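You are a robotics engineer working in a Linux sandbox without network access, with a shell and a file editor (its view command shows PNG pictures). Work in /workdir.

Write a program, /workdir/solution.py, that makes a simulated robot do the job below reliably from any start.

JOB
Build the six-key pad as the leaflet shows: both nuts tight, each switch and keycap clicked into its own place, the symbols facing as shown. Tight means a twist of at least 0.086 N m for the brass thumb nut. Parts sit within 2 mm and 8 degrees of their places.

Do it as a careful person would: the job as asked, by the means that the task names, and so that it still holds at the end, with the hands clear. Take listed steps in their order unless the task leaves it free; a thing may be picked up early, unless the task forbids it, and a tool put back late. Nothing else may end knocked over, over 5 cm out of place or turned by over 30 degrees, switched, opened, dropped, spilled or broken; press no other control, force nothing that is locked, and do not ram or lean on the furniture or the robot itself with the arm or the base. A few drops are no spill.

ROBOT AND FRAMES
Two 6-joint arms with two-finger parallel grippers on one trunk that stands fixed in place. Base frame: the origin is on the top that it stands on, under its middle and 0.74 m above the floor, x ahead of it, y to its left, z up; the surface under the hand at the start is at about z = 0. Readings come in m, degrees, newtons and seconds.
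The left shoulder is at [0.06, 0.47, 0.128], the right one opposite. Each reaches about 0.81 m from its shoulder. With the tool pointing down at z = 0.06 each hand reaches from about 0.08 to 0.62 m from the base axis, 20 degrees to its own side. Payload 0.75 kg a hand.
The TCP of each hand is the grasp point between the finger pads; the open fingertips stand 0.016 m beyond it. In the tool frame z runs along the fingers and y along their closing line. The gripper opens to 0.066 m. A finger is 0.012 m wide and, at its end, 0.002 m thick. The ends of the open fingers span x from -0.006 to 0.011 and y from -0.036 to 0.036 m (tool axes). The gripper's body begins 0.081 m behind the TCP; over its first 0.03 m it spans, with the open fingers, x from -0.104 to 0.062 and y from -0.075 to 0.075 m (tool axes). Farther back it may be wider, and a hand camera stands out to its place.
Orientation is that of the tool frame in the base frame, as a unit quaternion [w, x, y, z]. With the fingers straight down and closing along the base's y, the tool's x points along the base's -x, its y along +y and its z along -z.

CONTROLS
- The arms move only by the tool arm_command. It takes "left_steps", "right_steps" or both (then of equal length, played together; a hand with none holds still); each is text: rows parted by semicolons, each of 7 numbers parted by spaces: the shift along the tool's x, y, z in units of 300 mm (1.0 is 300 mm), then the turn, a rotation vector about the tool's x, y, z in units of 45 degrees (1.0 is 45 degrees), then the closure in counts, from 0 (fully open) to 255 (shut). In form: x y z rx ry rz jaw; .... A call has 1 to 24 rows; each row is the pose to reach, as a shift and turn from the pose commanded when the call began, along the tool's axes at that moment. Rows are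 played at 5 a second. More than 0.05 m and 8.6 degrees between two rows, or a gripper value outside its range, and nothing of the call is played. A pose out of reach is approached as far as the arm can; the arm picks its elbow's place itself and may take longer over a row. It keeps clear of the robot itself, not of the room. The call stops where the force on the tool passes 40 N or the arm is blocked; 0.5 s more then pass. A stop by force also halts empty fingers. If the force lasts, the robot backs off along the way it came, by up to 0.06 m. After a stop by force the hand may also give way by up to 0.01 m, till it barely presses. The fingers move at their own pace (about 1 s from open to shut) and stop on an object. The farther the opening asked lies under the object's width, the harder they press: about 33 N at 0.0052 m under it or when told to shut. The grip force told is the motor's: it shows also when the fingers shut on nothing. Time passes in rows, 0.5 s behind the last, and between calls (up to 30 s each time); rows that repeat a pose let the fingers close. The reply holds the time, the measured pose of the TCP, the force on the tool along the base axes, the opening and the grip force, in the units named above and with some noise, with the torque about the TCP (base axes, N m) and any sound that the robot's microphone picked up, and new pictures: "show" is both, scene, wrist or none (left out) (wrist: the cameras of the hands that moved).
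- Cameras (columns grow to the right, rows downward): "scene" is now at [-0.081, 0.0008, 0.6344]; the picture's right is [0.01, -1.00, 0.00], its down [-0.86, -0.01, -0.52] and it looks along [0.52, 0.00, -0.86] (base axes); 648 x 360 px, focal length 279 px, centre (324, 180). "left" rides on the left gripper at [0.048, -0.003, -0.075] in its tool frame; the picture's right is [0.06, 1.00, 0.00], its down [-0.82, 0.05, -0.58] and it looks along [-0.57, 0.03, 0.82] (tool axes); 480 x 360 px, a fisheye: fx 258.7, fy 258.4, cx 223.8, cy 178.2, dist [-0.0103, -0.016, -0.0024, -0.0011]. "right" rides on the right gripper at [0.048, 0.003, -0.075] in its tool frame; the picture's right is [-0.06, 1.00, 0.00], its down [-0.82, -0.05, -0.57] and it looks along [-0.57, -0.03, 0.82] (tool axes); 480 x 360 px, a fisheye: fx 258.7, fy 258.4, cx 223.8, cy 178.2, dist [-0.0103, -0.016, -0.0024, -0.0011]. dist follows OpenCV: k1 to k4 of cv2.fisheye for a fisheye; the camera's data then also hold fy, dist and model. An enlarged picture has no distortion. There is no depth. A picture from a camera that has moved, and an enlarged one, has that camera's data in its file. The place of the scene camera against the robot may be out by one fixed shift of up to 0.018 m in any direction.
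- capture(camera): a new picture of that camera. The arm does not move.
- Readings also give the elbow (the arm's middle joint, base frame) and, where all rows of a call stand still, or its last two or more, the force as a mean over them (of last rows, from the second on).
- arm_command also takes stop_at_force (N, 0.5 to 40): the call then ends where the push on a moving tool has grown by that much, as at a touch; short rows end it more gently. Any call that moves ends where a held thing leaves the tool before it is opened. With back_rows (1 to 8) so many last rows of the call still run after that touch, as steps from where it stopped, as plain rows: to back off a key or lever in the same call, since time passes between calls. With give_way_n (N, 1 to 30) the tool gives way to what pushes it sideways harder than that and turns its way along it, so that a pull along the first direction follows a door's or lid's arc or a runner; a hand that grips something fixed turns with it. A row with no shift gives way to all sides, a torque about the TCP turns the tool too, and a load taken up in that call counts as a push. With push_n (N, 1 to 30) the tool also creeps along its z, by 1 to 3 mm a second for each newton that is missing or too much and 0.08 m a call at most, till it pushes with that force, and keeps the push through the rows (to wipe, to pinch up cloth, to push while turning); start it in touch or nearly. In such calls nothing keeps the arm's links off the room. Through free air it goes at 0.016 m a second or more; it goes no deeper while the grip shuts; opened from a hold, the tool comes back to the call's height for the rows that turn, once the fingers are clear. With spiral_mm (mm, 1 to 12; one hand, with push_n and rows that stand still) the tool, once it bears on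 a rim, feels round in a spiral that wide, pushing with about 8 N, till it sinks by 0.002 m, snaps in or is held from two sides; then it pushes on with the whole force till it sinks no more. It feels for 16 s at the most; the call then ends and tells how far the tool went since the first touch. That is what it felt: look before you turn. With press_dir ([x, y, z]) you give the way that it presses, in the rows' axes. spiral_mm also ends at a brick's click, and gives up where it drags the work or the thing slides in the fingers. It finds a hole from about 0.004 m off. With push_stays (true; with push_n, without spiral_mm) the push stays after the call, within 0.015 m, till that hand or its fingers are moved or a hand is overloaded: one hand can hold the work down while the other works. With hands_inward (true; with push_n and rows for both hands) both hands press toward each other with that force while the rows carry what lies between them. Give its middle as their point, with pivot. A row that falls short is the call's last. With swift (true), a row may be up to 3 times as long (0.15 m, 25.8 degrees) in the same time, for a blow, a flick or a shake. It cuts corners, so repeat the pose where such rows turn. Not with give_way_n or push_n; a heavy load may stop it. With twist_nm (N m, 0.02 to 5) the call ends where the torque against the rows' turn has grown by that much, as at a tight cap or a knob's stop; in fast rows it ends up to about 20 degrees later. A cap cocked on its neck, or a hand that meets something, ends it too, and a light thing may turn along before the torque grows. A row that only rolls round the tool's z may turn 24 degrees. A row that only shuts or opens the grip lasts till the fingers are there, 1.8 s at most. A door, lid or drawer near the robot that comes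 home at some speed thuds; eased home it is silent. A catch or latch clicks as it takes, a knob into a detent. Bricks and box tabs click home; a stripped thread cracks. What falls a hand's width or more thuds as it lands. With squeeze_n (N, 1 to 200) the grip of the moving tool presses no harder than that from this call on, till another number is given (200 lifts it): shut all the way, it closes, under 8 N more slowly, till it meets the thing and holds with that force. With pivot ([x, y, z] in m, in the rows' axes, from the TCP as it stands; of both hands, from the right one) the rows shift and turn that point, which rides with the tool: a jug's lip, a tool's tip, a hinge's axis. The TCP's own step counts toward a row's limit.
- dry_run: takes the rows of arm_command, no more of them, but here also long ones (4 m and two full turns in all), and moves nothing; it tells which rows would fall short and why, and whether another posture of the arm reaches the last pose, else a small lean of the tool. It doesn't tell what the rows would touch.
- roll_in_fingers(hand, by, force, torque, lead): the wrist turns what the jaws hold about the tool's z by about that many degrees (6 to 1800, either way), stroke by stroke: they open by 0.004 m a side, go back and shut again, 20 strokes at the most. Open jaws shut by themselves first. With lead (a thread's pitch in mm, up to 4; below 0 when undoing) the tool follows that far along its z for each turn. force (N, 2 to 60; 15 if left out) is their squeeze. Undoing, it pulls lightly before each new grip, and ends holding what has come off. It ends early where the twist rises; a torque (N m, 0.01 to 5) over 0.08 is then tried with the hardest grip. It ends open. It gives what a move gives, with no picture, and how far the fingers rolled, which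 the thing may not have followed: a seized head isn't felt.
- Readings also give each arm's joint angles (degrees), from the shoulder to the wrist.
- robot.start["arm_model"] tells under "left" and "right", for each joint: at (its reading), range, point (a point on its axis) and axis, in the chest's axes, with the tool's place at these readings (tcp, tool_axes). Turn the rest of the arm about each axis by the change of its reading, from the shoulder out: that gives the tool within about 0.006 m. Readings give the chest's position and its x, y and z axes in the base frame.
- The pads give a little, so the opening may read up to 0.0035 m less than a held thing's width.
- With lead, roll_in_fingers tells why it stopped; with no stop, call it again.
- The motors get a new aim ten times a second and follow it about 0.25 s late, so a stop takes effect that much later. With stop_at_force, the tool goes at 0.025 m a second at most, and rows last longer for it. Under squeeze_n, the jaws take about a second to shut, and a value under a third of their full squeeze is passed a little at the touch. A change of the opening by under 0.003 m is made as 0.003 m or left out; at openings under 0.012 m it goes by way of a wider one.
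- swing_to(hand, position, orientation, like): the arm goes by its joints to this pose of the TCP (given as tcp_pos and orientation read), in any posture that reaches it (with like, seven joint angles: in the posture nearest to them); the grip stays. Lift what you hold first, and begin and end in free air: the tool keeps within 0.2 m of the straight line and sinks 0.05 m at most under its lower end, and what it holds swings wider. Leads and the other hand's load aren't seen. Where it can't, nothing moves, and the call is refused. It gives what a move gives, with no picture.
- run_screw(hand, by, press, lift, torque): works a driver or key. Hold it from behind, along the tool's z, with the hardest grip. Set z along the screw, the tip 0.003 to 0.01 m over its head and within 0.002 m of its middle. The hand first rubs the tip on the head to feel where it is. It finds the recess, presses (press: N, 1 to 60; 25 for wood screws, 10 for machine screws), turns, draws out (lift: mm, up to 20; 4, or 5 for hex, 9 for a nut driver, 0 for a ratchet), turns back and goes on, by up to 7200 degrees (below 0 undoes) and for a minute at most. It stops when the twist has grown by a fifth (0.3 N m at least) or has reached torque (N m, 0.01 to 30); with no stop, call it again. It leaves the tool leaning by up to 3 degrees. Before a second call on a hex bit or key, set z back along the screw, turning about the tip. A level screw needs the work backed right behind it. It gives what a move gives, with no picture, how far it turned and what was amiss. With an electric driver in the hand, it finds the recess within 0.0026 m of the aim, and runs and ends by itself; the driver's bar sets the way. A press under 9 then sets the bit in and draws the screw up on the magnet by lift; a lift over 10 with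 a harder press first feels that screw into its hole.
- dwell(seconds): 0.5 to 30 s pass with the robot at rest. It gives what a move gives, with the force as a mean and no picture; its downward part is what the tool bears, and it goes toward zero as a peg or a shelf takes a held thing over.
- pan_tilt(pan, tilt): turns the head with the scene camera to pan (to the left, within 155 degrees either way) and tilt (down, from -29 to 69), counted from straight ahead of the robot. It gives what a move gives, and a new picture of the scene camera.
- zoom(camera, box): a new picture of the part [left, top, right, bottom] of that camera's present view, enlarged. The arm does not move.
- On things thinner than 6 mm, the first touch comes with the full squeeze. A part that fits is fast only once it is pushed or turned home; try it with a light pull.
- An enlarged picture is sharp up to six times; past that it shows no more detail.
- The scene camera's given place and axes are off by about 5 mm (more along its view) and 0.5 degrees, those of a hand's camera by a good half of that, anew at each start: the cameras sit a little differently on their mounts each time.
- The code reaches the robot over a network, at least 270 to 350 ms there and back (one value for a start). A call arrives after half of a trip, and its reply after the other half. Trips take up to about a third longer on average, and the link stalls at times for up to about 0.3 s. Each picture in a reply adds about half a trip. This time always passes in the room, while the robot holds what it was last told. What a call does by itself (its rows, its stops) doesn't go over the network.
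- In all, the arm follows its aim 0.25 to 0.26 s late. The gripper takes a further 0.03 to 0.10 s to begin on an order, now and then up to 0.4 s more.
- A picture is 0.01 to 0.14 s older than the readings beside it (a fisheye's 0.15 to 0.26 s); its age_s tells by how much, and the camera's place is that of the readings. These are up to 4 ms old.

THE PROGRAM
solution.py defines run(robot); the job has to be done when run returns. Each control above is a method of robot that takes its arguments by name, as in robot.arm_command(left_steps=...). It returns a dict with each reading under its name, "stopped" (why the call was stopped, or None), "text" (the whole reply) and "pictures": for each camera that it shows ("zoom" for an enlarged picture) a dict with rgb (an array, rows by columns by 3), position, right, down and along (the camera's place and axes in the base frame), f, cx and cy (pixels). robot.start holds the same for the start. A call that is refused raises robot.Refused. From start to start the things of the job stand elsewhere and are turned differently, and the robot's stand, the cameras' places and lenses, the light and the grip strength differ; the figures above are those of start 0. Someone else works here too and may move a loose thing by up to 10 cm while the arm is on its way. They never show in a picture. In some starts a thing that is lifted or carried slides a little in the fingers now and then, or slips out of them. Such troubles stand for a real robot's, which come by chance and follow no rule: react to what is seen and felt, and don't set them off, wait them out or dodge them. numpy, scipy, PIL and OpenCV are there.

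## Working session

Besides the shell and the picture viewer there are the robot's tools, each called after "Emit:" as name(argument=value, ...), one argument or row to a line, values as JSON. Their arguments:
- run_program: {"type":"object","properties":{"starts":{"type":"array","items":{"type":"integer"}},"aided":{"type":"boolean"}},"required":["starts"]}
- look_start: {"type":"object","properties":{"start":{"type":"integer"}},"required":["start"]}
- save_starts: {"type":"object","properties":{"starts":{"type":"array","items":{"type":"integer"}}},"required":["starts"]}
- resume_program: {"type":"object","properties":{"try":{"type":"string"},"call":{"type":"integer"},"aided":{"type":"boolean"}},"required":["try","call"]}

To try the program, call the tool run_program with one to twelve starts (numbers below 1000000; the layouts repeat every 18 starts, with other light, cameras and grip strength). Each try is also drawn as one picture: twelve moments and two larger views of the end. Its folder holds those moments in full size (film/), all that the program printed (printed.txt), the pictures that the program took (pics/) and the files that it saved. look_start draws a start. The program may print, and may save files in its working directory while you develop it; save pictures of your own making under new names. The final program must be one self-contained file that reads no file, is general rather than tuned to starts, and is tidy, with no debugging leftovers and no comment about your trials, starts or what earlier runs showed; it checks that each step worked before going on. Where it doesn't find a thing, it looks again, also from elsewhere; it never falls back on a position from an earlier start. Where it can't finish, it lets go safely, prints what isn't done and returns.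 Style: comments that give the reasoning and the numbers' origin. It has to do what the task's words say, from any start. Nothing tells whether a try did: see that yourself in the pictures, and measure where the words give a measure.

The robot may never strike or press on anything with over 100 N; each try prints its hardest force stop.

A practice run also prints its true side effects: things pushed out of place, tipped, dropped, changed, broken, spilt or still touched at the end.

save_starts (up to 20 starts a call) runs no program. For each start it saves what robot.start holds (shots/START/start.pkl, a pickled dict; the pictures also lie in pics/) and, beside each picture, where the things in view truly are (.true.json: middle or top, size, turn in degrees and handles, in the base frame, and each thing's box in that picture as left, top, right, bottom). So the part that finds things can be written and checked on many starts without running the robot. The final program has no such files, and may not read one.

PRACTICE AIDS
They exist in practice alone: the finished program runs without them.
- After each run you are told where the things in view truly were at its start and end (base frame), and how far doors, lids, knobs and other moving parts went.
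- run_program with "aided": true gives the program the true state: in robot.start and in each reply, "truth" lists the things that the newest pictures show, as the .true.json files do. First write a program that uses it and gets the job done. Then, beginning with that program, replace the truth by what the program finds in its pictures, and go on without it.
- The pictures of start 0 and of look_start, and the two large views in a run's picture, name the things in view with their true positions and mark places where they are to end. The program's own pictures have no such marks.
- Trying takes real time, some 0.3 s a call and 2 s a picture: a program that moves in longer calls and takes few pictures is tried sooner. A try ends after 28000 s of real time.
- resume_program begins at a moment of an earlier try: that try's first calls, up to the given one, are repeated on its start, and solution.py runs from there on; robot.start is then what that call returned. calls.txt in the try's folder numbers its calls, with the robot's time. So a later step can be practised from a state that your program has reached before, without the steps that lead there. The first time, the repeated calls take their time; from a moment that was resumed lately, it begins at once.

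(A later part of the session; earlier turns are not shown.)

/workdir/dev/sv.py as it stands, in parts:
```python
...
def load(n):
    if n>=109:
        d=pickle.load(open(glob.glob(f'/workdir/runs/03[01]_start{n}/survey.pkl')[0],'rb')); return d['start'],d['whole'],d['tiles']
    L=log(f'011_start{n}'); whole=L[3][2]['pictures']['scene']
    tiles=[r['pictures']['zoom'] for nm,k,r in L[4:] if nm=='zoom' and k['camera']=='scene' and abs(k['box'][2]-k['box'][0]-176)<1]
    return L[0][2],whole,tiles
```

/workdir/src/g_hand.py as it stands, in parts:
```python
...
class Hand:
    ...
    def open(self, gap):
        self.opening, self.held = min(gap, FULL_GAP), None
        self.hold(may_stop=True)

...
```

```bash
cd /workdir; wc -l src/*
```

```text
      0 src/__pycache__
     94 src/a_geometry.py
    264 src/b_shapes.py
    228 src/c_vision.py
     70 src/d_arm.py
    224 src/e_things.py
    326 src/f_survey.py
    344 src/g_hand.py
    228 src/h_plan.py
    214 src/i_sight.py
    244 src/j_skills.py
    254 src/k_job.py
   2490 totalwc: src/__pycache__: Is a directory
```

```bash
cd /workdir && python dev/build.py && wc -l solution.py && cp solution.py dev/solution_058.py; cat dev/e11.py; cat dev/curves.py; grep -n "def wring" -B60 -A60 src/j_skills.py
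```

```text
unused: ['run']
twice: []
  local unused is_home {'pad'}
2493 lines; longest 120 over 120: 0
2493 solution.py
"""torque curve of a seated nut, pad capacity, creep, loosening"""
import trial
from trial import *
from e10 import truly
def read(R,hand,nut,y0,s0,tag,rows):
    r=S['last']; t=r[hand.side+'_wrist_torque'][2]; f=r[hand.side+'_wrist_force'][2]
    lag=to_vector(inverse(hand.told.tool(hand.q))@hand.order)[5]/DEG
    y=truly(R,hand,nut); t2=S['last'][hand.side+'_wrist_torque'][2]
    rows.append((tag,S['t'],round(hand.spin-s0,1),t,t2,round(lag,2),round(hand.gap,1),f,None if y is None or y0 is None else wrap(y[0]-y0[0]),None if y is None or y0 is None else wrap(y[1]-y0[1])))
def curve(R,job,nut,squeeze,step):
    room=job.room; nut.mounted=False; nut.pose=room.base.pose@nut.seat; rows=[]
    cost,hand,tool=min(((strain(h,nut.pose@tool,NUT_GAP,nut)+strain(h,nut.pose@tool@turn('z',75),NUT_GAP,nut),h,tool) for h in job.hands for yaw in range(0,360,30)
                        for tool in [turn('z',yaw)@shift(0,0,nut.tips)@DOWN]),key=lambda c:c[0])
    job.go(hand,nut.pose@tool@shift(z=-.02),NUT_GAP)
    pad=sight_seated(hand,nut); nut.pose=pose(pad[:3,:3],nut.pose[:3,3])
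    hand.glide(nut.pose@tool@shift(z=-2*MM),5*MM); hand.settle(nut.pose@tool,.5*MM,.8*MM)
    y0=truly(R,hand,nut); s0=hand.spin
    hand.roll(-6)
    for _ in range(3): hand.roll(2); read(R,hand,nut,y0,s0,'f',rows)
    nut.squeeze=squeeze; close_on(hand,nut,inverse(tool),nut.width); hand.press(hand.pose,6,12,12); held=0
    try:
        for i in range(int(75/step)):
            if i: hand.roll(step,may_stop=True)
            read(R,hand,nut,y0,s0,'t',rows)
            if not held and (rows[-1][8] or 0)<=-8:
                held=1
                for _ in range(3): hand.note(R.dwell(seconds=3)); read(R,hand,nut,y0,s0,'h',rows)
        hand.open(NUT_GAP); hand.glide(hand.pose); read(R,hand,nut,y0,s0,'o',rows)
        pad=sight_seated(hand,nut); nut.pose=shift(*nut.pose[:3,3])@turn('z',bearing(-hand.pose[:3,0])); tool=shift(0,0,nut.tips)@DOWN
        hand.settle(nut.pose@tool,.55*MM,.8*MM); close_on(hand,nut,inverse(tool),nut.width); hand.press(hand.pose,6,12,12)
        for i in range(20): hand.roll(-3,may_stop=True); read(R,hand,nut,y0,s0,'b',rows)
    finally: pickle.dump((squeeze,step,rows),open('curve_%s.pkl'%nut.name[:1],'wb'))
    let_go(hand,NUT_GAP); hand.lift(.03); nut.mounted=True
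def body(R):
    job=Job(R)
    try: job.prepare(); job.build(job.room.parts[:4])
    except (Trouble,Jam,R.Refused) as t: print('Giving up',t); job.free_hands(); job.park(); return
    job.park()
    for nut,squeeze,step in zip(job.room.parts[2:4],(30,200),(3,3)):
        try: curve(R,job,nut,squeeze,step)
        except Trouble as t: print('test failed',t); job.free_hands(); nut.mounted=True
    job.park()
import pickle,glob,sys,numpy as np,cv2
fs=sorted(glob.glob('/workdir/runs/%s_start*/curve_*.pkl'%sys.argv[1])); W,H=640,300; tiles=[]
for f in fs:
    sq,step,rows=pickle.load(open(f,'rb')); im=np.full((H,W,3),255,np.uint8)
    X=lambda i:int(30+i*11.5); Y=lambda t:int(H/2-t*480)
    for t in (-.2,-.1,0,.086,.15,.2,.25): cv2.line(im,(25,Y(t)),(W,Y(t)),(150,150,255) if t==.086 else (215,215,215),1); cv2.putText(im,'%.2f'%t,(0,Y(t)+4),0,.33,(0,0,0),1)
    for i,r in enumerate(rows):
        c={'f':(150,150,150),'t':(200,0,0),'h':(0,0,220),'o':(0,0,0),'b':(200,0,200)}[r[0]]
        cv2.circle(im,(X(i),Y((r[3]+r[4])/2)),3,c,-1)
        if r[8] is not None: cv2.drawMarker(im,(X(i),Y(-r[8]*.005)),(0,150,0),cv2.MARKER_CROSS,6)
        cv2.drawMarker(im,(X(i),int(H-8-(r[6]-15)*12)),(0,140,255),cv2.MARKER_SQUARE,3)
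    cv2.putText(im,'%s %s sq%d'%(f[-15:-12],f[-5],sq),(40,16),0,.55,(0,0,0),1); tiles.append(im)
while len(tiles)%3: tiles.append(tiles[0]*0)
cv2.imwrite('/tmp/curves.png',np.vstack([np.hstack(tiles[i:i+3]) for i in range(0,len(tiles),3)]))
114-def line_up(grasp, plate):
115-    """From BACK over the loose plate: shifts it till its holes lie over those of the circuit board.
116-
117-    Each board has play on the studs, but a switch has to pass through both: its pin has 0.35 mm
118-    to spare in the one and its body 0.15 mm in the other.
119-    """
120-    hand, keys, misses = grasp.hand, rect(95, 0, 0) * MM, []
121-    for spare in (0.4, 0.45, 0.55, 0.7):
122-        move, holes = sight_layers(hand), apply(plate.pose, keys)
123-        misses.append(np.linalg.norm(apply(move, holes) - holes, axis=1).max())
124-        if misses[-1] < spare * MM:
125-            return
126-        pinch(grasp, plate)
127-        goal = shift(z=0.8 * MM) @ sight_layers(hand) @ hand.pose
128-        hand.glide(shift(z=0.8 * MM) @ hand.pose)
129-        hand.settle(goal, 0.3 * MM, 0.4 * MM, apply(hand.grasp, keys), tries=10)
130-        hand.open(grasp.opening)
131-        hand.lift(0.025)
132-    if min(misses) > 1.3 * MM:      # far more than the plate's play could leave
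133-        raise Jam("the circuit board is stuck askew on its studs")
134-
135-
136-def click_home(hand):
137-    """Presses harder and harder till it clicks; the robot itself stops at 40 N."""
138-    part, start = hand.held, hand.pose
139-    for force in range(10, 71, 4):      # friction and the soft wrist take up to half of what is ordered
140-        # The part slides in the fingers, so each push counts from the height that has been reached.
141-        sunk, squeeze = start[2, 3] - hand.pose[2, 3], max(part.squeeze, 1.5 * force)
142-        if part.fast or sunk > 6 * MM or hand.push > 34:
143-            return
144-        if hand.press(shift(z=-sunk) @ start, force - 2, force, force, may_stop=True, squeeze_n=squeeze):
145-            return
146-
147-
148-def tamp(hand, cap):
149-    """Presses home a keycap that slid in the pads, with the shut fingertips on its top."""
150-    top = pose(hand.pose[:3, :3], apply(cap.pose, (0, 0, CAP_HEIGHT * MM)))
151-    hand.open(0)
152-    hand.settle(shift(z=2 * MM) @ top, MM, MM)
153-    hand.glide(top, MM)
154-    hand.held, hand.grasp = cap, inverse(hand.pose) @ cap.pose
155-    click_home(hand)
156-    hand.held = None
157-    hand.lift(0.025)
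158-
159-
160-def stroke(hand, degrees, step):
161-    """Turns the held nut by up to so many degrees; tells whether a rising twist ended that."""
162-    # Pressed down, the base stays put; left free, it turns along at about 0.08 N m.
163-    hand.press(hand.pose, 6, 12, 12)
164-    calls = int(np.ceil(degrees / 110))
165-    for _ in range(calls):
166-        stopped = hand.roll(degrees / calls, step, twist_nm=SNUG, may_stop=True)
167-        if stopped and "torque" not in stopped:
168-            raise Trouble(stopped)
169-        if stopped:
170-            return True
171-    return False
172-
173-
174:def wring(hand):
175-    """Turns the held nut on in small steps till it is firm, or by 60 degrees. Returns the twist that it has borne.
176-
177-    A stop on rising torque would not do here: the jaws' grip on the knurl alone twists by 0.1 N m either way.
178-    """
179-    hand.press(hand.pose, 6, 12, 12)
180-    twists = [0.0, 0.0]
181-    for _ in range(20):
182-        hand.roll(3)        # adds about 0.015 N m
183-        twists = sorted(twists + [hand.twist])
184-        if twists[-3] >= FIRM:      # readings scatter by 0.03, so three have to agree
185-            break
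186-    return twists[-3]
187-
188-
189-def regrip(hand, spin, aside):
190-    """Lets the nut go, turns back to `spin` and takes it again, `aside` of the pads' middle. Returns its height."""
191-    nut = hand.held
192-    let_go(hand, NUT_GAP)
193-    hand.anchor()
194-    hand.roll(spin - hand.spin)
195-    pad = sight_seated(hand, nut)
196-    if not nut.sits(pad, nut.caught):
197-        raise Trouble("it has come off its stud")
198-    nut.pose = shift(*nut.pose[:3, 3]) @ turn("z", bearing(-hand.pose[:3, 0]))
199-    tool = shift(aside, 0, nut.tips) @ DOWN
200-    if distance(hand.pose, nut.pose @ tool) > 8 * MM:
201-        raise Trouble("the pad has slid away")
202-    hand.settle(nut.pose @ tool, 0.55 * MM, 0.8 * MM)
203-    close_on(hand, nut, inverse(tool), nut.width)
204-    return nut.standing(pad)[1]
205-
206-
207-def tighten(hand, pad, until):
208-    """Runs the held nut down, some seven turns, till it is under the height `until` or else tight.
209-
210-    For the long strokes it has to sit on the wrist's axis, near the pads' rear edge, where a hard
211-    twist would squeeze it out. So these end when it is snug, and short ones from the pads'
212-    middle finish it. A stop comes a quarter of a second late, hence the slow rows near the end.
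213-    """
214-    nut = hand.held
215-    first, last, _ = free_roll(hand, nut, hand.pose)
216-    height, finishing, tight = nut.standing(pad)[1], 0, 0
217-    for _ in range(40):
218-        if height < until:
219-            return False
220-        if finishing:
221-            finishing, twist = finishing - 1, wring(hand)
222-            tight = tight + 1 if twist >= TIGHT else 0
223-            # Tight again and again, it is likelier that the grip is weak or the height misjudged than that it binds.
224-            if (twist >= FIRM or tight > 1) and height < nut.home * min(tight, 3):
225-                return True
226-        elif stroke(hand, last - hand.spin, 5 if height < 1.3 * MM else 15) and height < 3 * MM:
227-            finishing = 3 if height < 1.3 * MM else 1
228-        height = regrip(hand, first, 0 if finishing else -TIPS[0, 3])
229-    raise Trouble("it does not get tight")
230-
231-
232-def fasten(hand, pad, loosely):
233-    """Drives home the held part that has gone in, and lets it go. A nut may be left `loosely`, 2 mm up."""
234-    part = hand.held
```

```bash
cd /workdir && python dev/curves.py 058 && python -c "
import cv2; im=cv2.imread('/tmp/curves.png'); print(im.shape)
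im=im.reshape(8,300,3,640,3)[:,:,:,:380].reshape(2400,1140,3)
cv2.imwrite('/tmp/c1.png',im[:1200]); cv2.imwrite('/tmp/c2.png',im[1200:])"; python - <<'E'
import pickle
for k in ('260_l','260_r','262_l'):
    s,n=k.split('_')
    _,_,rows=pickle.load(open(f'/workdir/runs/058_start{s}/curve_{n}.pkl','rb'))
    print(k)
    for r in rows: print('  ',r)
E
```

```text
(2400, 1920, 3)
260_l
   ('f', 2433.6, np.float64(4.3), -0.03, -0.03, np.float64(-0.69), 25.1, 0.6, 0.0, 0.0)
   ('f', 2435.1, np.float64(1.9), -0.03, -0.03, np.float64(-0.28), 25.1, 1.1, 0.0, 0.0)
   ('f', 2436.6, np.float64(0.3), -0.03, -0.03, np.float64(-0.68), 25.1, 0.5, 0.0, 0.0)
   ('b', 2440.7, np.float64(-2.8), -0.06, -0.06, np.float64(-0.44), 15.8, 9.7, 1.0, 0.0)
   ('b', 2442.3, np.float64(-4.9), -0.12, -0.12, np.float64(-1.35), 15.8, 12.0, 1.0, 0.0)
   ('b', 2443.8, np.float64(-7.8), -0.14, -0.14, np.float64(-1.46), 15.8, 11.4, 4.0, 0.0)
   ('b', 2445.3, np.float64(-11.2), -0.11, -0.11, np.float64(-1.06), 15.8, 11.7, 7.0, 0.0)
   ('b', 2446.9, np.float64(-14.3), -0.1, -0.1, np.float64(-0.99), 15.8, 9.6, 10.0, 0.0)
   ('b', 2448.5, np.float64(-17.2), -0.08, -0.08, np.float64(-1.16), 15.8, 11.5, 13.0, 0.0)
   ('b', 2450.0, np.float64(-20.7), -0.05, -0.05, np.float64(-0.66), 15.8, 9.8, 16.0, 0.0)
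   ('b', 2451.6, np.float64(-23.7), -0.07, -0.07, np.float64(-0.65), 15.8, 13.1, 19.0, 0.0)
   ('b', 2453.3, np.float64(-26.4), -0.09, -0.09, np.float64(-0.88), 15.8, 9.1, 22.0, 0.0)
   ('b', 2455.0, np.float64(-29.7), -0.04, -0.04, np.float64(-0.47), 15.8, 9.2, 25.0, 0.0)
   ('b', 2456.5, np.float64(-32.6), -0.03, -0.03, np.float64(-0.64), 15.8, 6.7, 28.0, 0.0)
   ('b', 2458.0, np.float64(-35.8), -0.06, -0.06, np.float64(-0.44), 15.8, 7.3, 32.0, 0.0)
   ('b', 2459.5, np.float64(-39.0), 0.0, 0.0, np.float64(-0.23), 15.8, 7.9, 35.0, 0.0)
   ('b', 2461.0, np.float64(-41.9), -0.01, -0.01, np.float64(-0.33), 15.8, 8.3, 38.0, 0.0)
   ('b', 2462.6, np.float64(-45.0), -0.04, -0.04, np.float64(-0.3), 15.8, 6.0, 41.0, 0.0)
   ('b', 2464.1, np.float64(-48.0), -0.01, -0.01, np.float64(-0.29), 15.8, 8.0, 44.0, 0.0)
   ('b', 2465.7, np.float64(-50.8), -0.03, -0.03, np.float64(-0.49), 15.8, 8.8, 47.0, 0.0)
   ('b', 2467.2, np.float64(-53.8), -0.01, -0.01, np.float64(-0.47), 15.8, 8.5, 50.0, 0.0)
   ('b', 2468.7, np.float64(-57.0), 0.01, 0.01, np.float64(-0.27), 15.8, 9.2, 53.0, 0.0)
   ('b', 2470.2, np.float64(-60.0), 0.03, 0.03, np.float64(-0.26), 15.8, 8.4, 56.0, 0.0)
   ('b', 2471.8, np.float64(-62.7), -0.02, -0.02, np.float64(-0.55), 15.8, 11.2, 59.0, 0.0)
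   ('b', 2473.3, np.float64(-66.0), -0.03, -0.03, np.float64(-0.13), 15.8, 8.6, 62.0, 0.0)
   ('b', 2474.8, np.float64(-68.7), -0.02, -0.02, np.float64(-0.42), 15.8, 8.9, 65.0, 0.0)
   ('b', 2476.2, np.float64(-72.0), 0.0, 0.0, np.float64(-0.12), 15.8, 9.9, 68.0, 0.0)
260_r
   ('f', 2499.1, np.float64(4.4), -0.05, -0.05, np.float64(-0.4), 23.8, -1.4, 0.0, 0.0)
   ('f', 2500.7, np.float64(2.3), 0.04, 0.04, np.float64(-0.36), 23.8, -0.9, 0.0, 0.0)
   ('f', 2502.2, np.float64(0.5), -0.04, -0.04, np.float64(-0.52), 23.8, -0.2, 0.0, 0.0)
   ('b', 2506.4, np.float64(-1.7), -0.14, -0.14, np.float64(-1.21), 16.6, 10.9, 2.0, 0.0)
   ('b', 2507.9, np.float64(-4.5), -0.14, -0.14, np.float64(-1.33), 16.6, 11.6, 5.0, 0.0)
   ('b', 2509.4, np.float64(-7.5), -0.14, -0.14, np.float64(-1.33), 16.6, 9.9, 8.0, 0.0)
   ('b', 2510.9, np.float64(-11.3), -0.07, -0.07, np.float64(-0.59), 16.6, 11.0, 12.0, 0.0)
   ('b', 2512.4, np.float64(-13.7), -0.13, -0.13, np.float64(-1.19), 16.6, 10.4, 14.0, 0.0)
   ('b', 2513.9, np.float64(-16.7), -0.1, -0.1, np.float64(-1.19), 16.6, 10.1, 17.0, 0.0)
   ('b', 2515.4, np.float64(-19.8), -0.09, -0.09, np.float64(-1.0), 16.6, 11.2, 20.0, 0.0)
   ('b', 2517.0, np.float64(-22.9), -0.1, -0.1, np.float64(-0.86), 16.6, 11.7, 24.0, 0.0)
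   ('b', 2518.5, np.float64(-26.0), -0.1, -0.1, np.float64(-0.73), 16.6, 11.4, 27.0, 0.0)
   ('b', 2520.1, np.float64(-29.2), -0.06, -0.06, np.float64(-0.44), 16.6, 9.7, 30.0, 0.0)
   ('b', 2521.6, np.float64(-32.1), -0.07, -0.07, np.float64(-0.61), 16.6, 10.2, 33.0, 0.0)
   ('b', 2523.1, np.float64(-35.3), -0.02, -0.02, np.float64(-0.4), 16.6, 9.2, 36.0, 0.0)
   ('b', 2524.6, np.float64(-38.0), -0.02, -0.02, np.float64(-0.71), 16.6, 11.5, 39.0, 0.0)
   ('b', 2526.2, np.float64(-41.1), -0.03, -0.03, np.float64(-0.57), 16.6, 8.8, 43.0, 0.0)
   ('b', 2527.7, np.float64(-44.1), -0.05, -0.05, np.float64(-0.55), 16.6, 11.0, 45.0, 0.0)
   ('b', 2529.3, np.float64(-47.5), -0.02, -0.02, np.float64(-0.13), 16.6, 9.4, 49.0, 0.0)
   ('b', 2530.8, np.float64(-50.4), -0.07, -0.07, np.float64(-0.21), 16.6, 12.7, 52.0, 0.0)
   ('b', 2532.5, np.float64(-53.4), 0.0, 0.0, np.float64(-0.21), 16.6, 10.5, 55.0, 0.0)
   ('b', 2534.1, np.float64(-56.4), 0.0, 0.0, np.float64(-0.26), 16.6, 9.2, 58.0, 0.0)
   ('b', 2535.6, np.float64(-59.1), -0.03, -0.03, np.float64(-0.55), 16.6, 12.8, 61.0, 0.0)
   ('b', 2537.1, np.float64(-62.3), -0.03, -0.03, np.float64(-0.34), 16.6, 11.8, 64.0, 0.0)
   ('b', 2538.7, np.float64(-65.6), -0.04, -0.04, np.float64(-0.06), 16.6, 8.2, 68.0, 0.0)
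   ('b', 2540.2, np.float64(-68.2), -0.01, -0.01, np.float64(-0.45), 16.6, 13.0, 71.0, 0.0)
   ('b', 2541.8, np.float64(-71.3), 0.0, 0.0, np.float64(-0.33), 16.6, 12.4, 75.0, 0.0)
262_l
   ('f', 2633.2, np.float64(4.1), -0.06, -0.06, np.float64(-0.39), 24.4, -1.5, 0.0, 0.0)
   ('f', 2634.6, np.float64(2.2), -0.05, -0.05, np.float64(-0.49), 24.4, -1.4, 0.0, 0.0)
   ('f', 2636.0, np.float64(0.3), -0.07, -0.07, np.float64(-0.53), 24.4, -1.4, 0.0, 0.0)
   ('b', 2640.0, np.float64(-1.4), -0.19, -0.19, np.float64(-1.45), 15.8, 13.6, 1.0, 0.0)
   ('b', 2641.4, np.float64(-5.0), -0.1, -0.1, np.float64(-1.03), 15.8, 10.8, 4.0, 0.0)
   ('b', 2642.8, np.float64(-7.5), -0.13, -0.13, np.float64(-1.47), 15.8, 12.9, 7.0, 0.0)
   ('b', 2644.2, np.float64(-10.9), -0.15, -0.15, np.float64(-1.04), 15.8, 12.0, 10.0, 0.0)
   ('b', 2645.8, np.float64(-13.5), -0.12, -0.12, np.float64(-1.24), 15.8, 13.9, 13.0, 0.0)
   ('b', 2647.2, np.float64(-17.0), -0.05, -0.05, np.float64(-0.91), 15.8, 11.9, 16.0, 0.0)
   ('b', 2648.8, np.float64(-19.8), -0.08, -0.08, np.float64(-0.91), 15.8, 11.5, 19.0, 0.0)
   ('b', 2650.2, np.float64(-23.1), -0.07, -0.07, np.float64(-0.55), 15.8, 9.1, 22.0, 0.0)
   ('b', 2651.6, np.float64(-26.1), -0.04, -0.04, np.float64(-0.54), 15.8, 11.1, 25.0, 0.0)
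   ('b', 2652.9, np.float64(-29.1), -0.06, -0.06, np.float64(-0.52), 15.8, 10.1, 29.0, 0.0)
   ('b', 2654.4, np.float64(-32.2), -0.03, -0.03, np.float64(-0.41), 15.8, 10.2, 32.0, 0.0)
   ('b', 2655.9, np.float64(-35.1), -0.07, -0.07, np.float64(-0.45), 15.8, 9.1, 35.0, 0.0)
   ('b', 2657.3, np.float64(-38.0), -0.02, -0.02, np.float64(-0.55), 15.8, 10.0, 38.0, 0.0)
   ('b', 2658.7, np.float64(-41.0), -0.06, -0.06, np.float64(-0.41), 15.8, 12.8, 41.0, 0.0)
   ('b', 2660.2, np.float64(-44.3), 0.02, 0.02, np.float64(-0.21), 15.8, 7.8, 44.0, 0.0)
   ('b', 2661.6, np.float64(-46.9), -0.08, -0.08, np.float64(-0.56), 15.8, 10.8, 47.0, 0.0)
   ('b', 2663.0, np.float64(-50.2), -0.06, -0.06, np.float64(-0.31), 15.8, 12.7, 50.0, 0.0)
   ('b', 2664.4, np.float64(-53.3), -0.04, -0.04, np.float64(-0.12), 15.8, 9.9, 53.0, 0.0)
   ('b', 2665.8, np.float64(-56.4), -0.01, -0.01, np.float64(-0.02), 15.8, 10.3, 57.0, 0.0)
   ('b', 2667.2, np.float64(-59.6), -0.01, -0.01, np.float64(0.12), 15.8, 14.1, 60.0, 0.0)
   ('b', 2668.6, np.float64(-62.0), -0.09, -0.09, np.float64(-0.36), 15.8, 13.6, 62.0, 0.0)
   ('b', 2670.0, np.float64(-65.3), 0.0, 0.0, np.float64(-0.04), 15.8, 14.6, 66.0, 0.0)
   ('b', 2671.4, np.float64(-68.5), 0.0, 0.0, np.float64(0.16), 15.8, 13.9, 69.0, 0.0)
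   ('b', 2672.9, np.float64(-70.8), -0.1, -0.1, np.float64(-0.53), 15.8, 9.9, 72.0, 0.0)
```

View /tmp/c1.png

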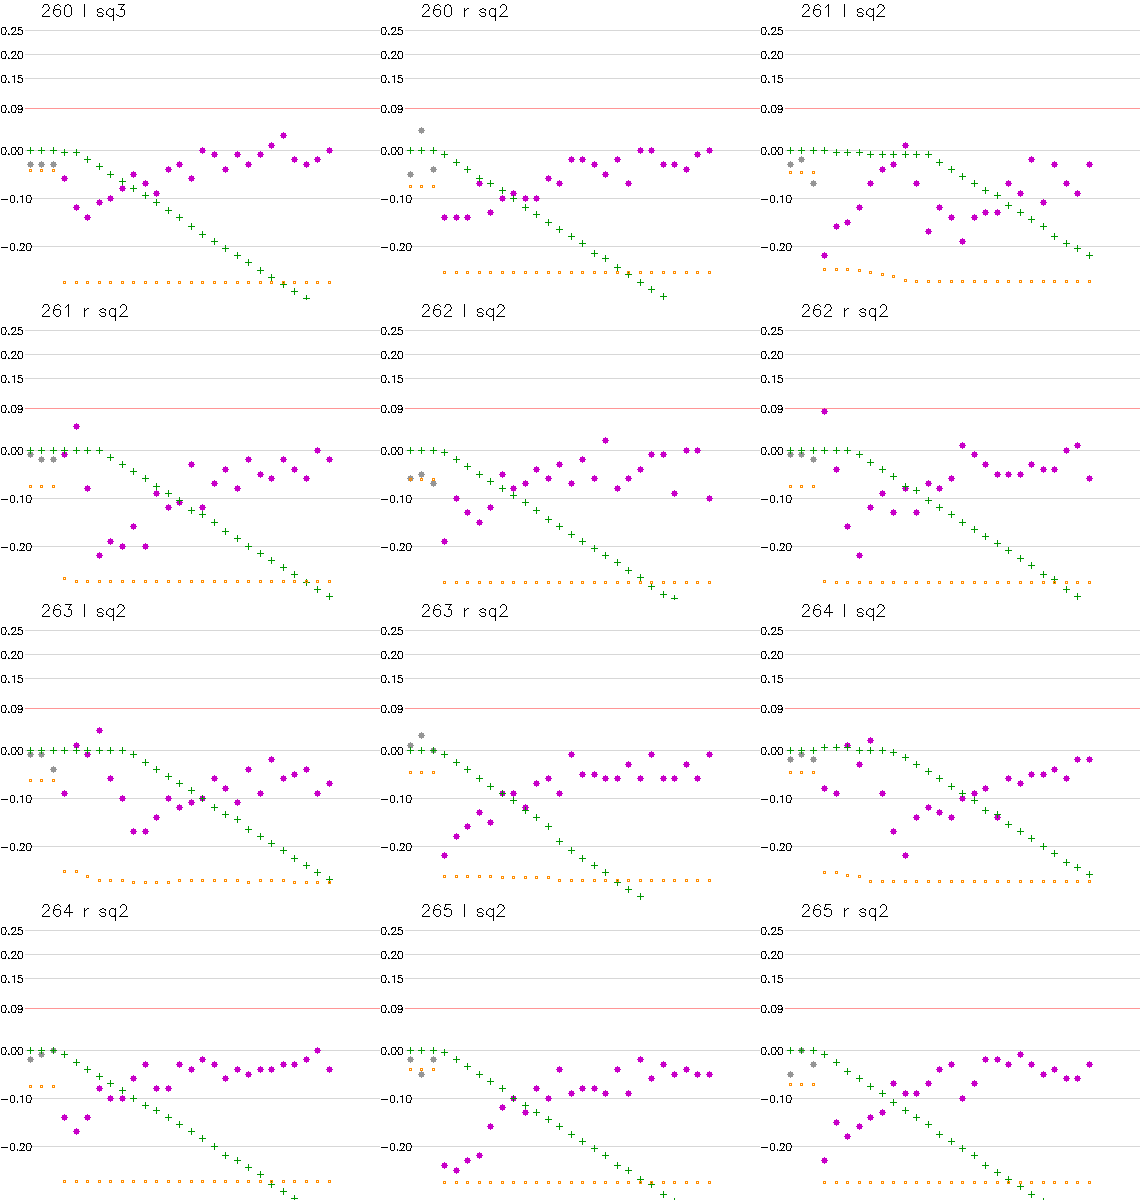

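```bash
cd /workdir && cat dev/seg.sh; grep -n -i "yellow\|neither" runs/058_start262/trace.txt | head -40; cat runs/058_start262/printed.txt | head -40
```

```text
#!/bin/bash
# seg.sh run start from to [exclude]
grep -v " cal ${5:+\\|$5}" /workdir/runs/$(printf %03d $((10#$1)))_start$2/trace.txt | sed 's/stops so far: [0-9]*, the hardest at [0-9]* N//; s/  */ /g' | cut -c1-${W:-190} | awk -v a=$3 -v b=$4 '{n=$0; sub(/^\[ */,"",n); split(n,x," "); if (x[1]+0>=a && x[1]+0<=b) print}'
42:[  74  104.5]   again yellow switch [ 0.  0. -0.  0.  0.  0.]
344:[ 723 1058.7] ===== yellow switch cpu 77
349:[ 727 1069.6] PRINT The yellow switch: neither hand can get at it.
355:[ 737 1079.4]   again yellow switch [-1.  1.  0. -0.  0. -0.]
357:[ 737 1079.4] ===== yellow switch cpu 83
362:[ 741 1090.4] PRINT The yellow switch: neither hand can get at it.
368:[ 751 1100.5]   again yellow switch [-1.  1.  0. -0. -0. -0.]
370:[ 751 1100.5] ===== yellow switch cpu 89
375:[ 756 1115.8] PRINT The yellow switch: neither hand can get at it.
381:[ 767 1129.9]   LEAD changed yellow switch None None true [([0.305, 0.261, 0.008], 101)]
382:[ 767 1129.9] survey missing ['yellow switch'] base [310.83  97.38   0.    -0.    -0.   -91.  ]
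383:[ 767 1129.9] ===== yellow switch cpu 95
384:[ 767 1129.9]   hunt yellow switch
388:[ 774 1129.9]       LEAD changed yellow switch None None true [([0.305, 0.261, 0.008], 101)]
389:[ 774 1129.9]     survey missing ['yellow switch'] base [310.84  97.38   0.    -0.    -0.   -91.  ]
390:[ 781 1129.9]     LEAD edges yellow switch [310. 263.   8.] 101 true [([0.305, 0.261, 0.008], 101)]
397:[ 788 1159.8] PRINT The yellow switch: neither hand can get at it.
403:[ 798 1169.9]   again yellow switch [-1.  1. -1. -0. -0. -0.]
405:[ 798 1169.9] ===== yellow switch cpu 111
410:[ 803 1185.5] PRINT The yellow switch: neither hand can get at it.
416:[ 814 1199.3]   again yellow switch [-1.  1. -0. -0. -0. -0.]
418:[ 814 1199.3] ===== yellow switch cpu 118
431:[ 842 1244.9] ===== yellow switch cpu 123
444:[ 868 1284.1] ===== yellow switch cpu 126
1070s The yellow switch: neither hand can get at it.
1090s The yellow switch: neither hand can get at it.
1116s The yellow switch: neither hand can get at it.
1160s The yellow switch: neither hand can get at it.
1186s The yellow switch: neither hand can get at it.
2415s The black keycap: stopped in row 3 (right hand): the force on the tool passed its limit at 51 N (the readings are from after the stop); the commanded 
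2614s The pad is built.
sim 2743 s, real 2886 s, cpu 261 s, calls 2000
```

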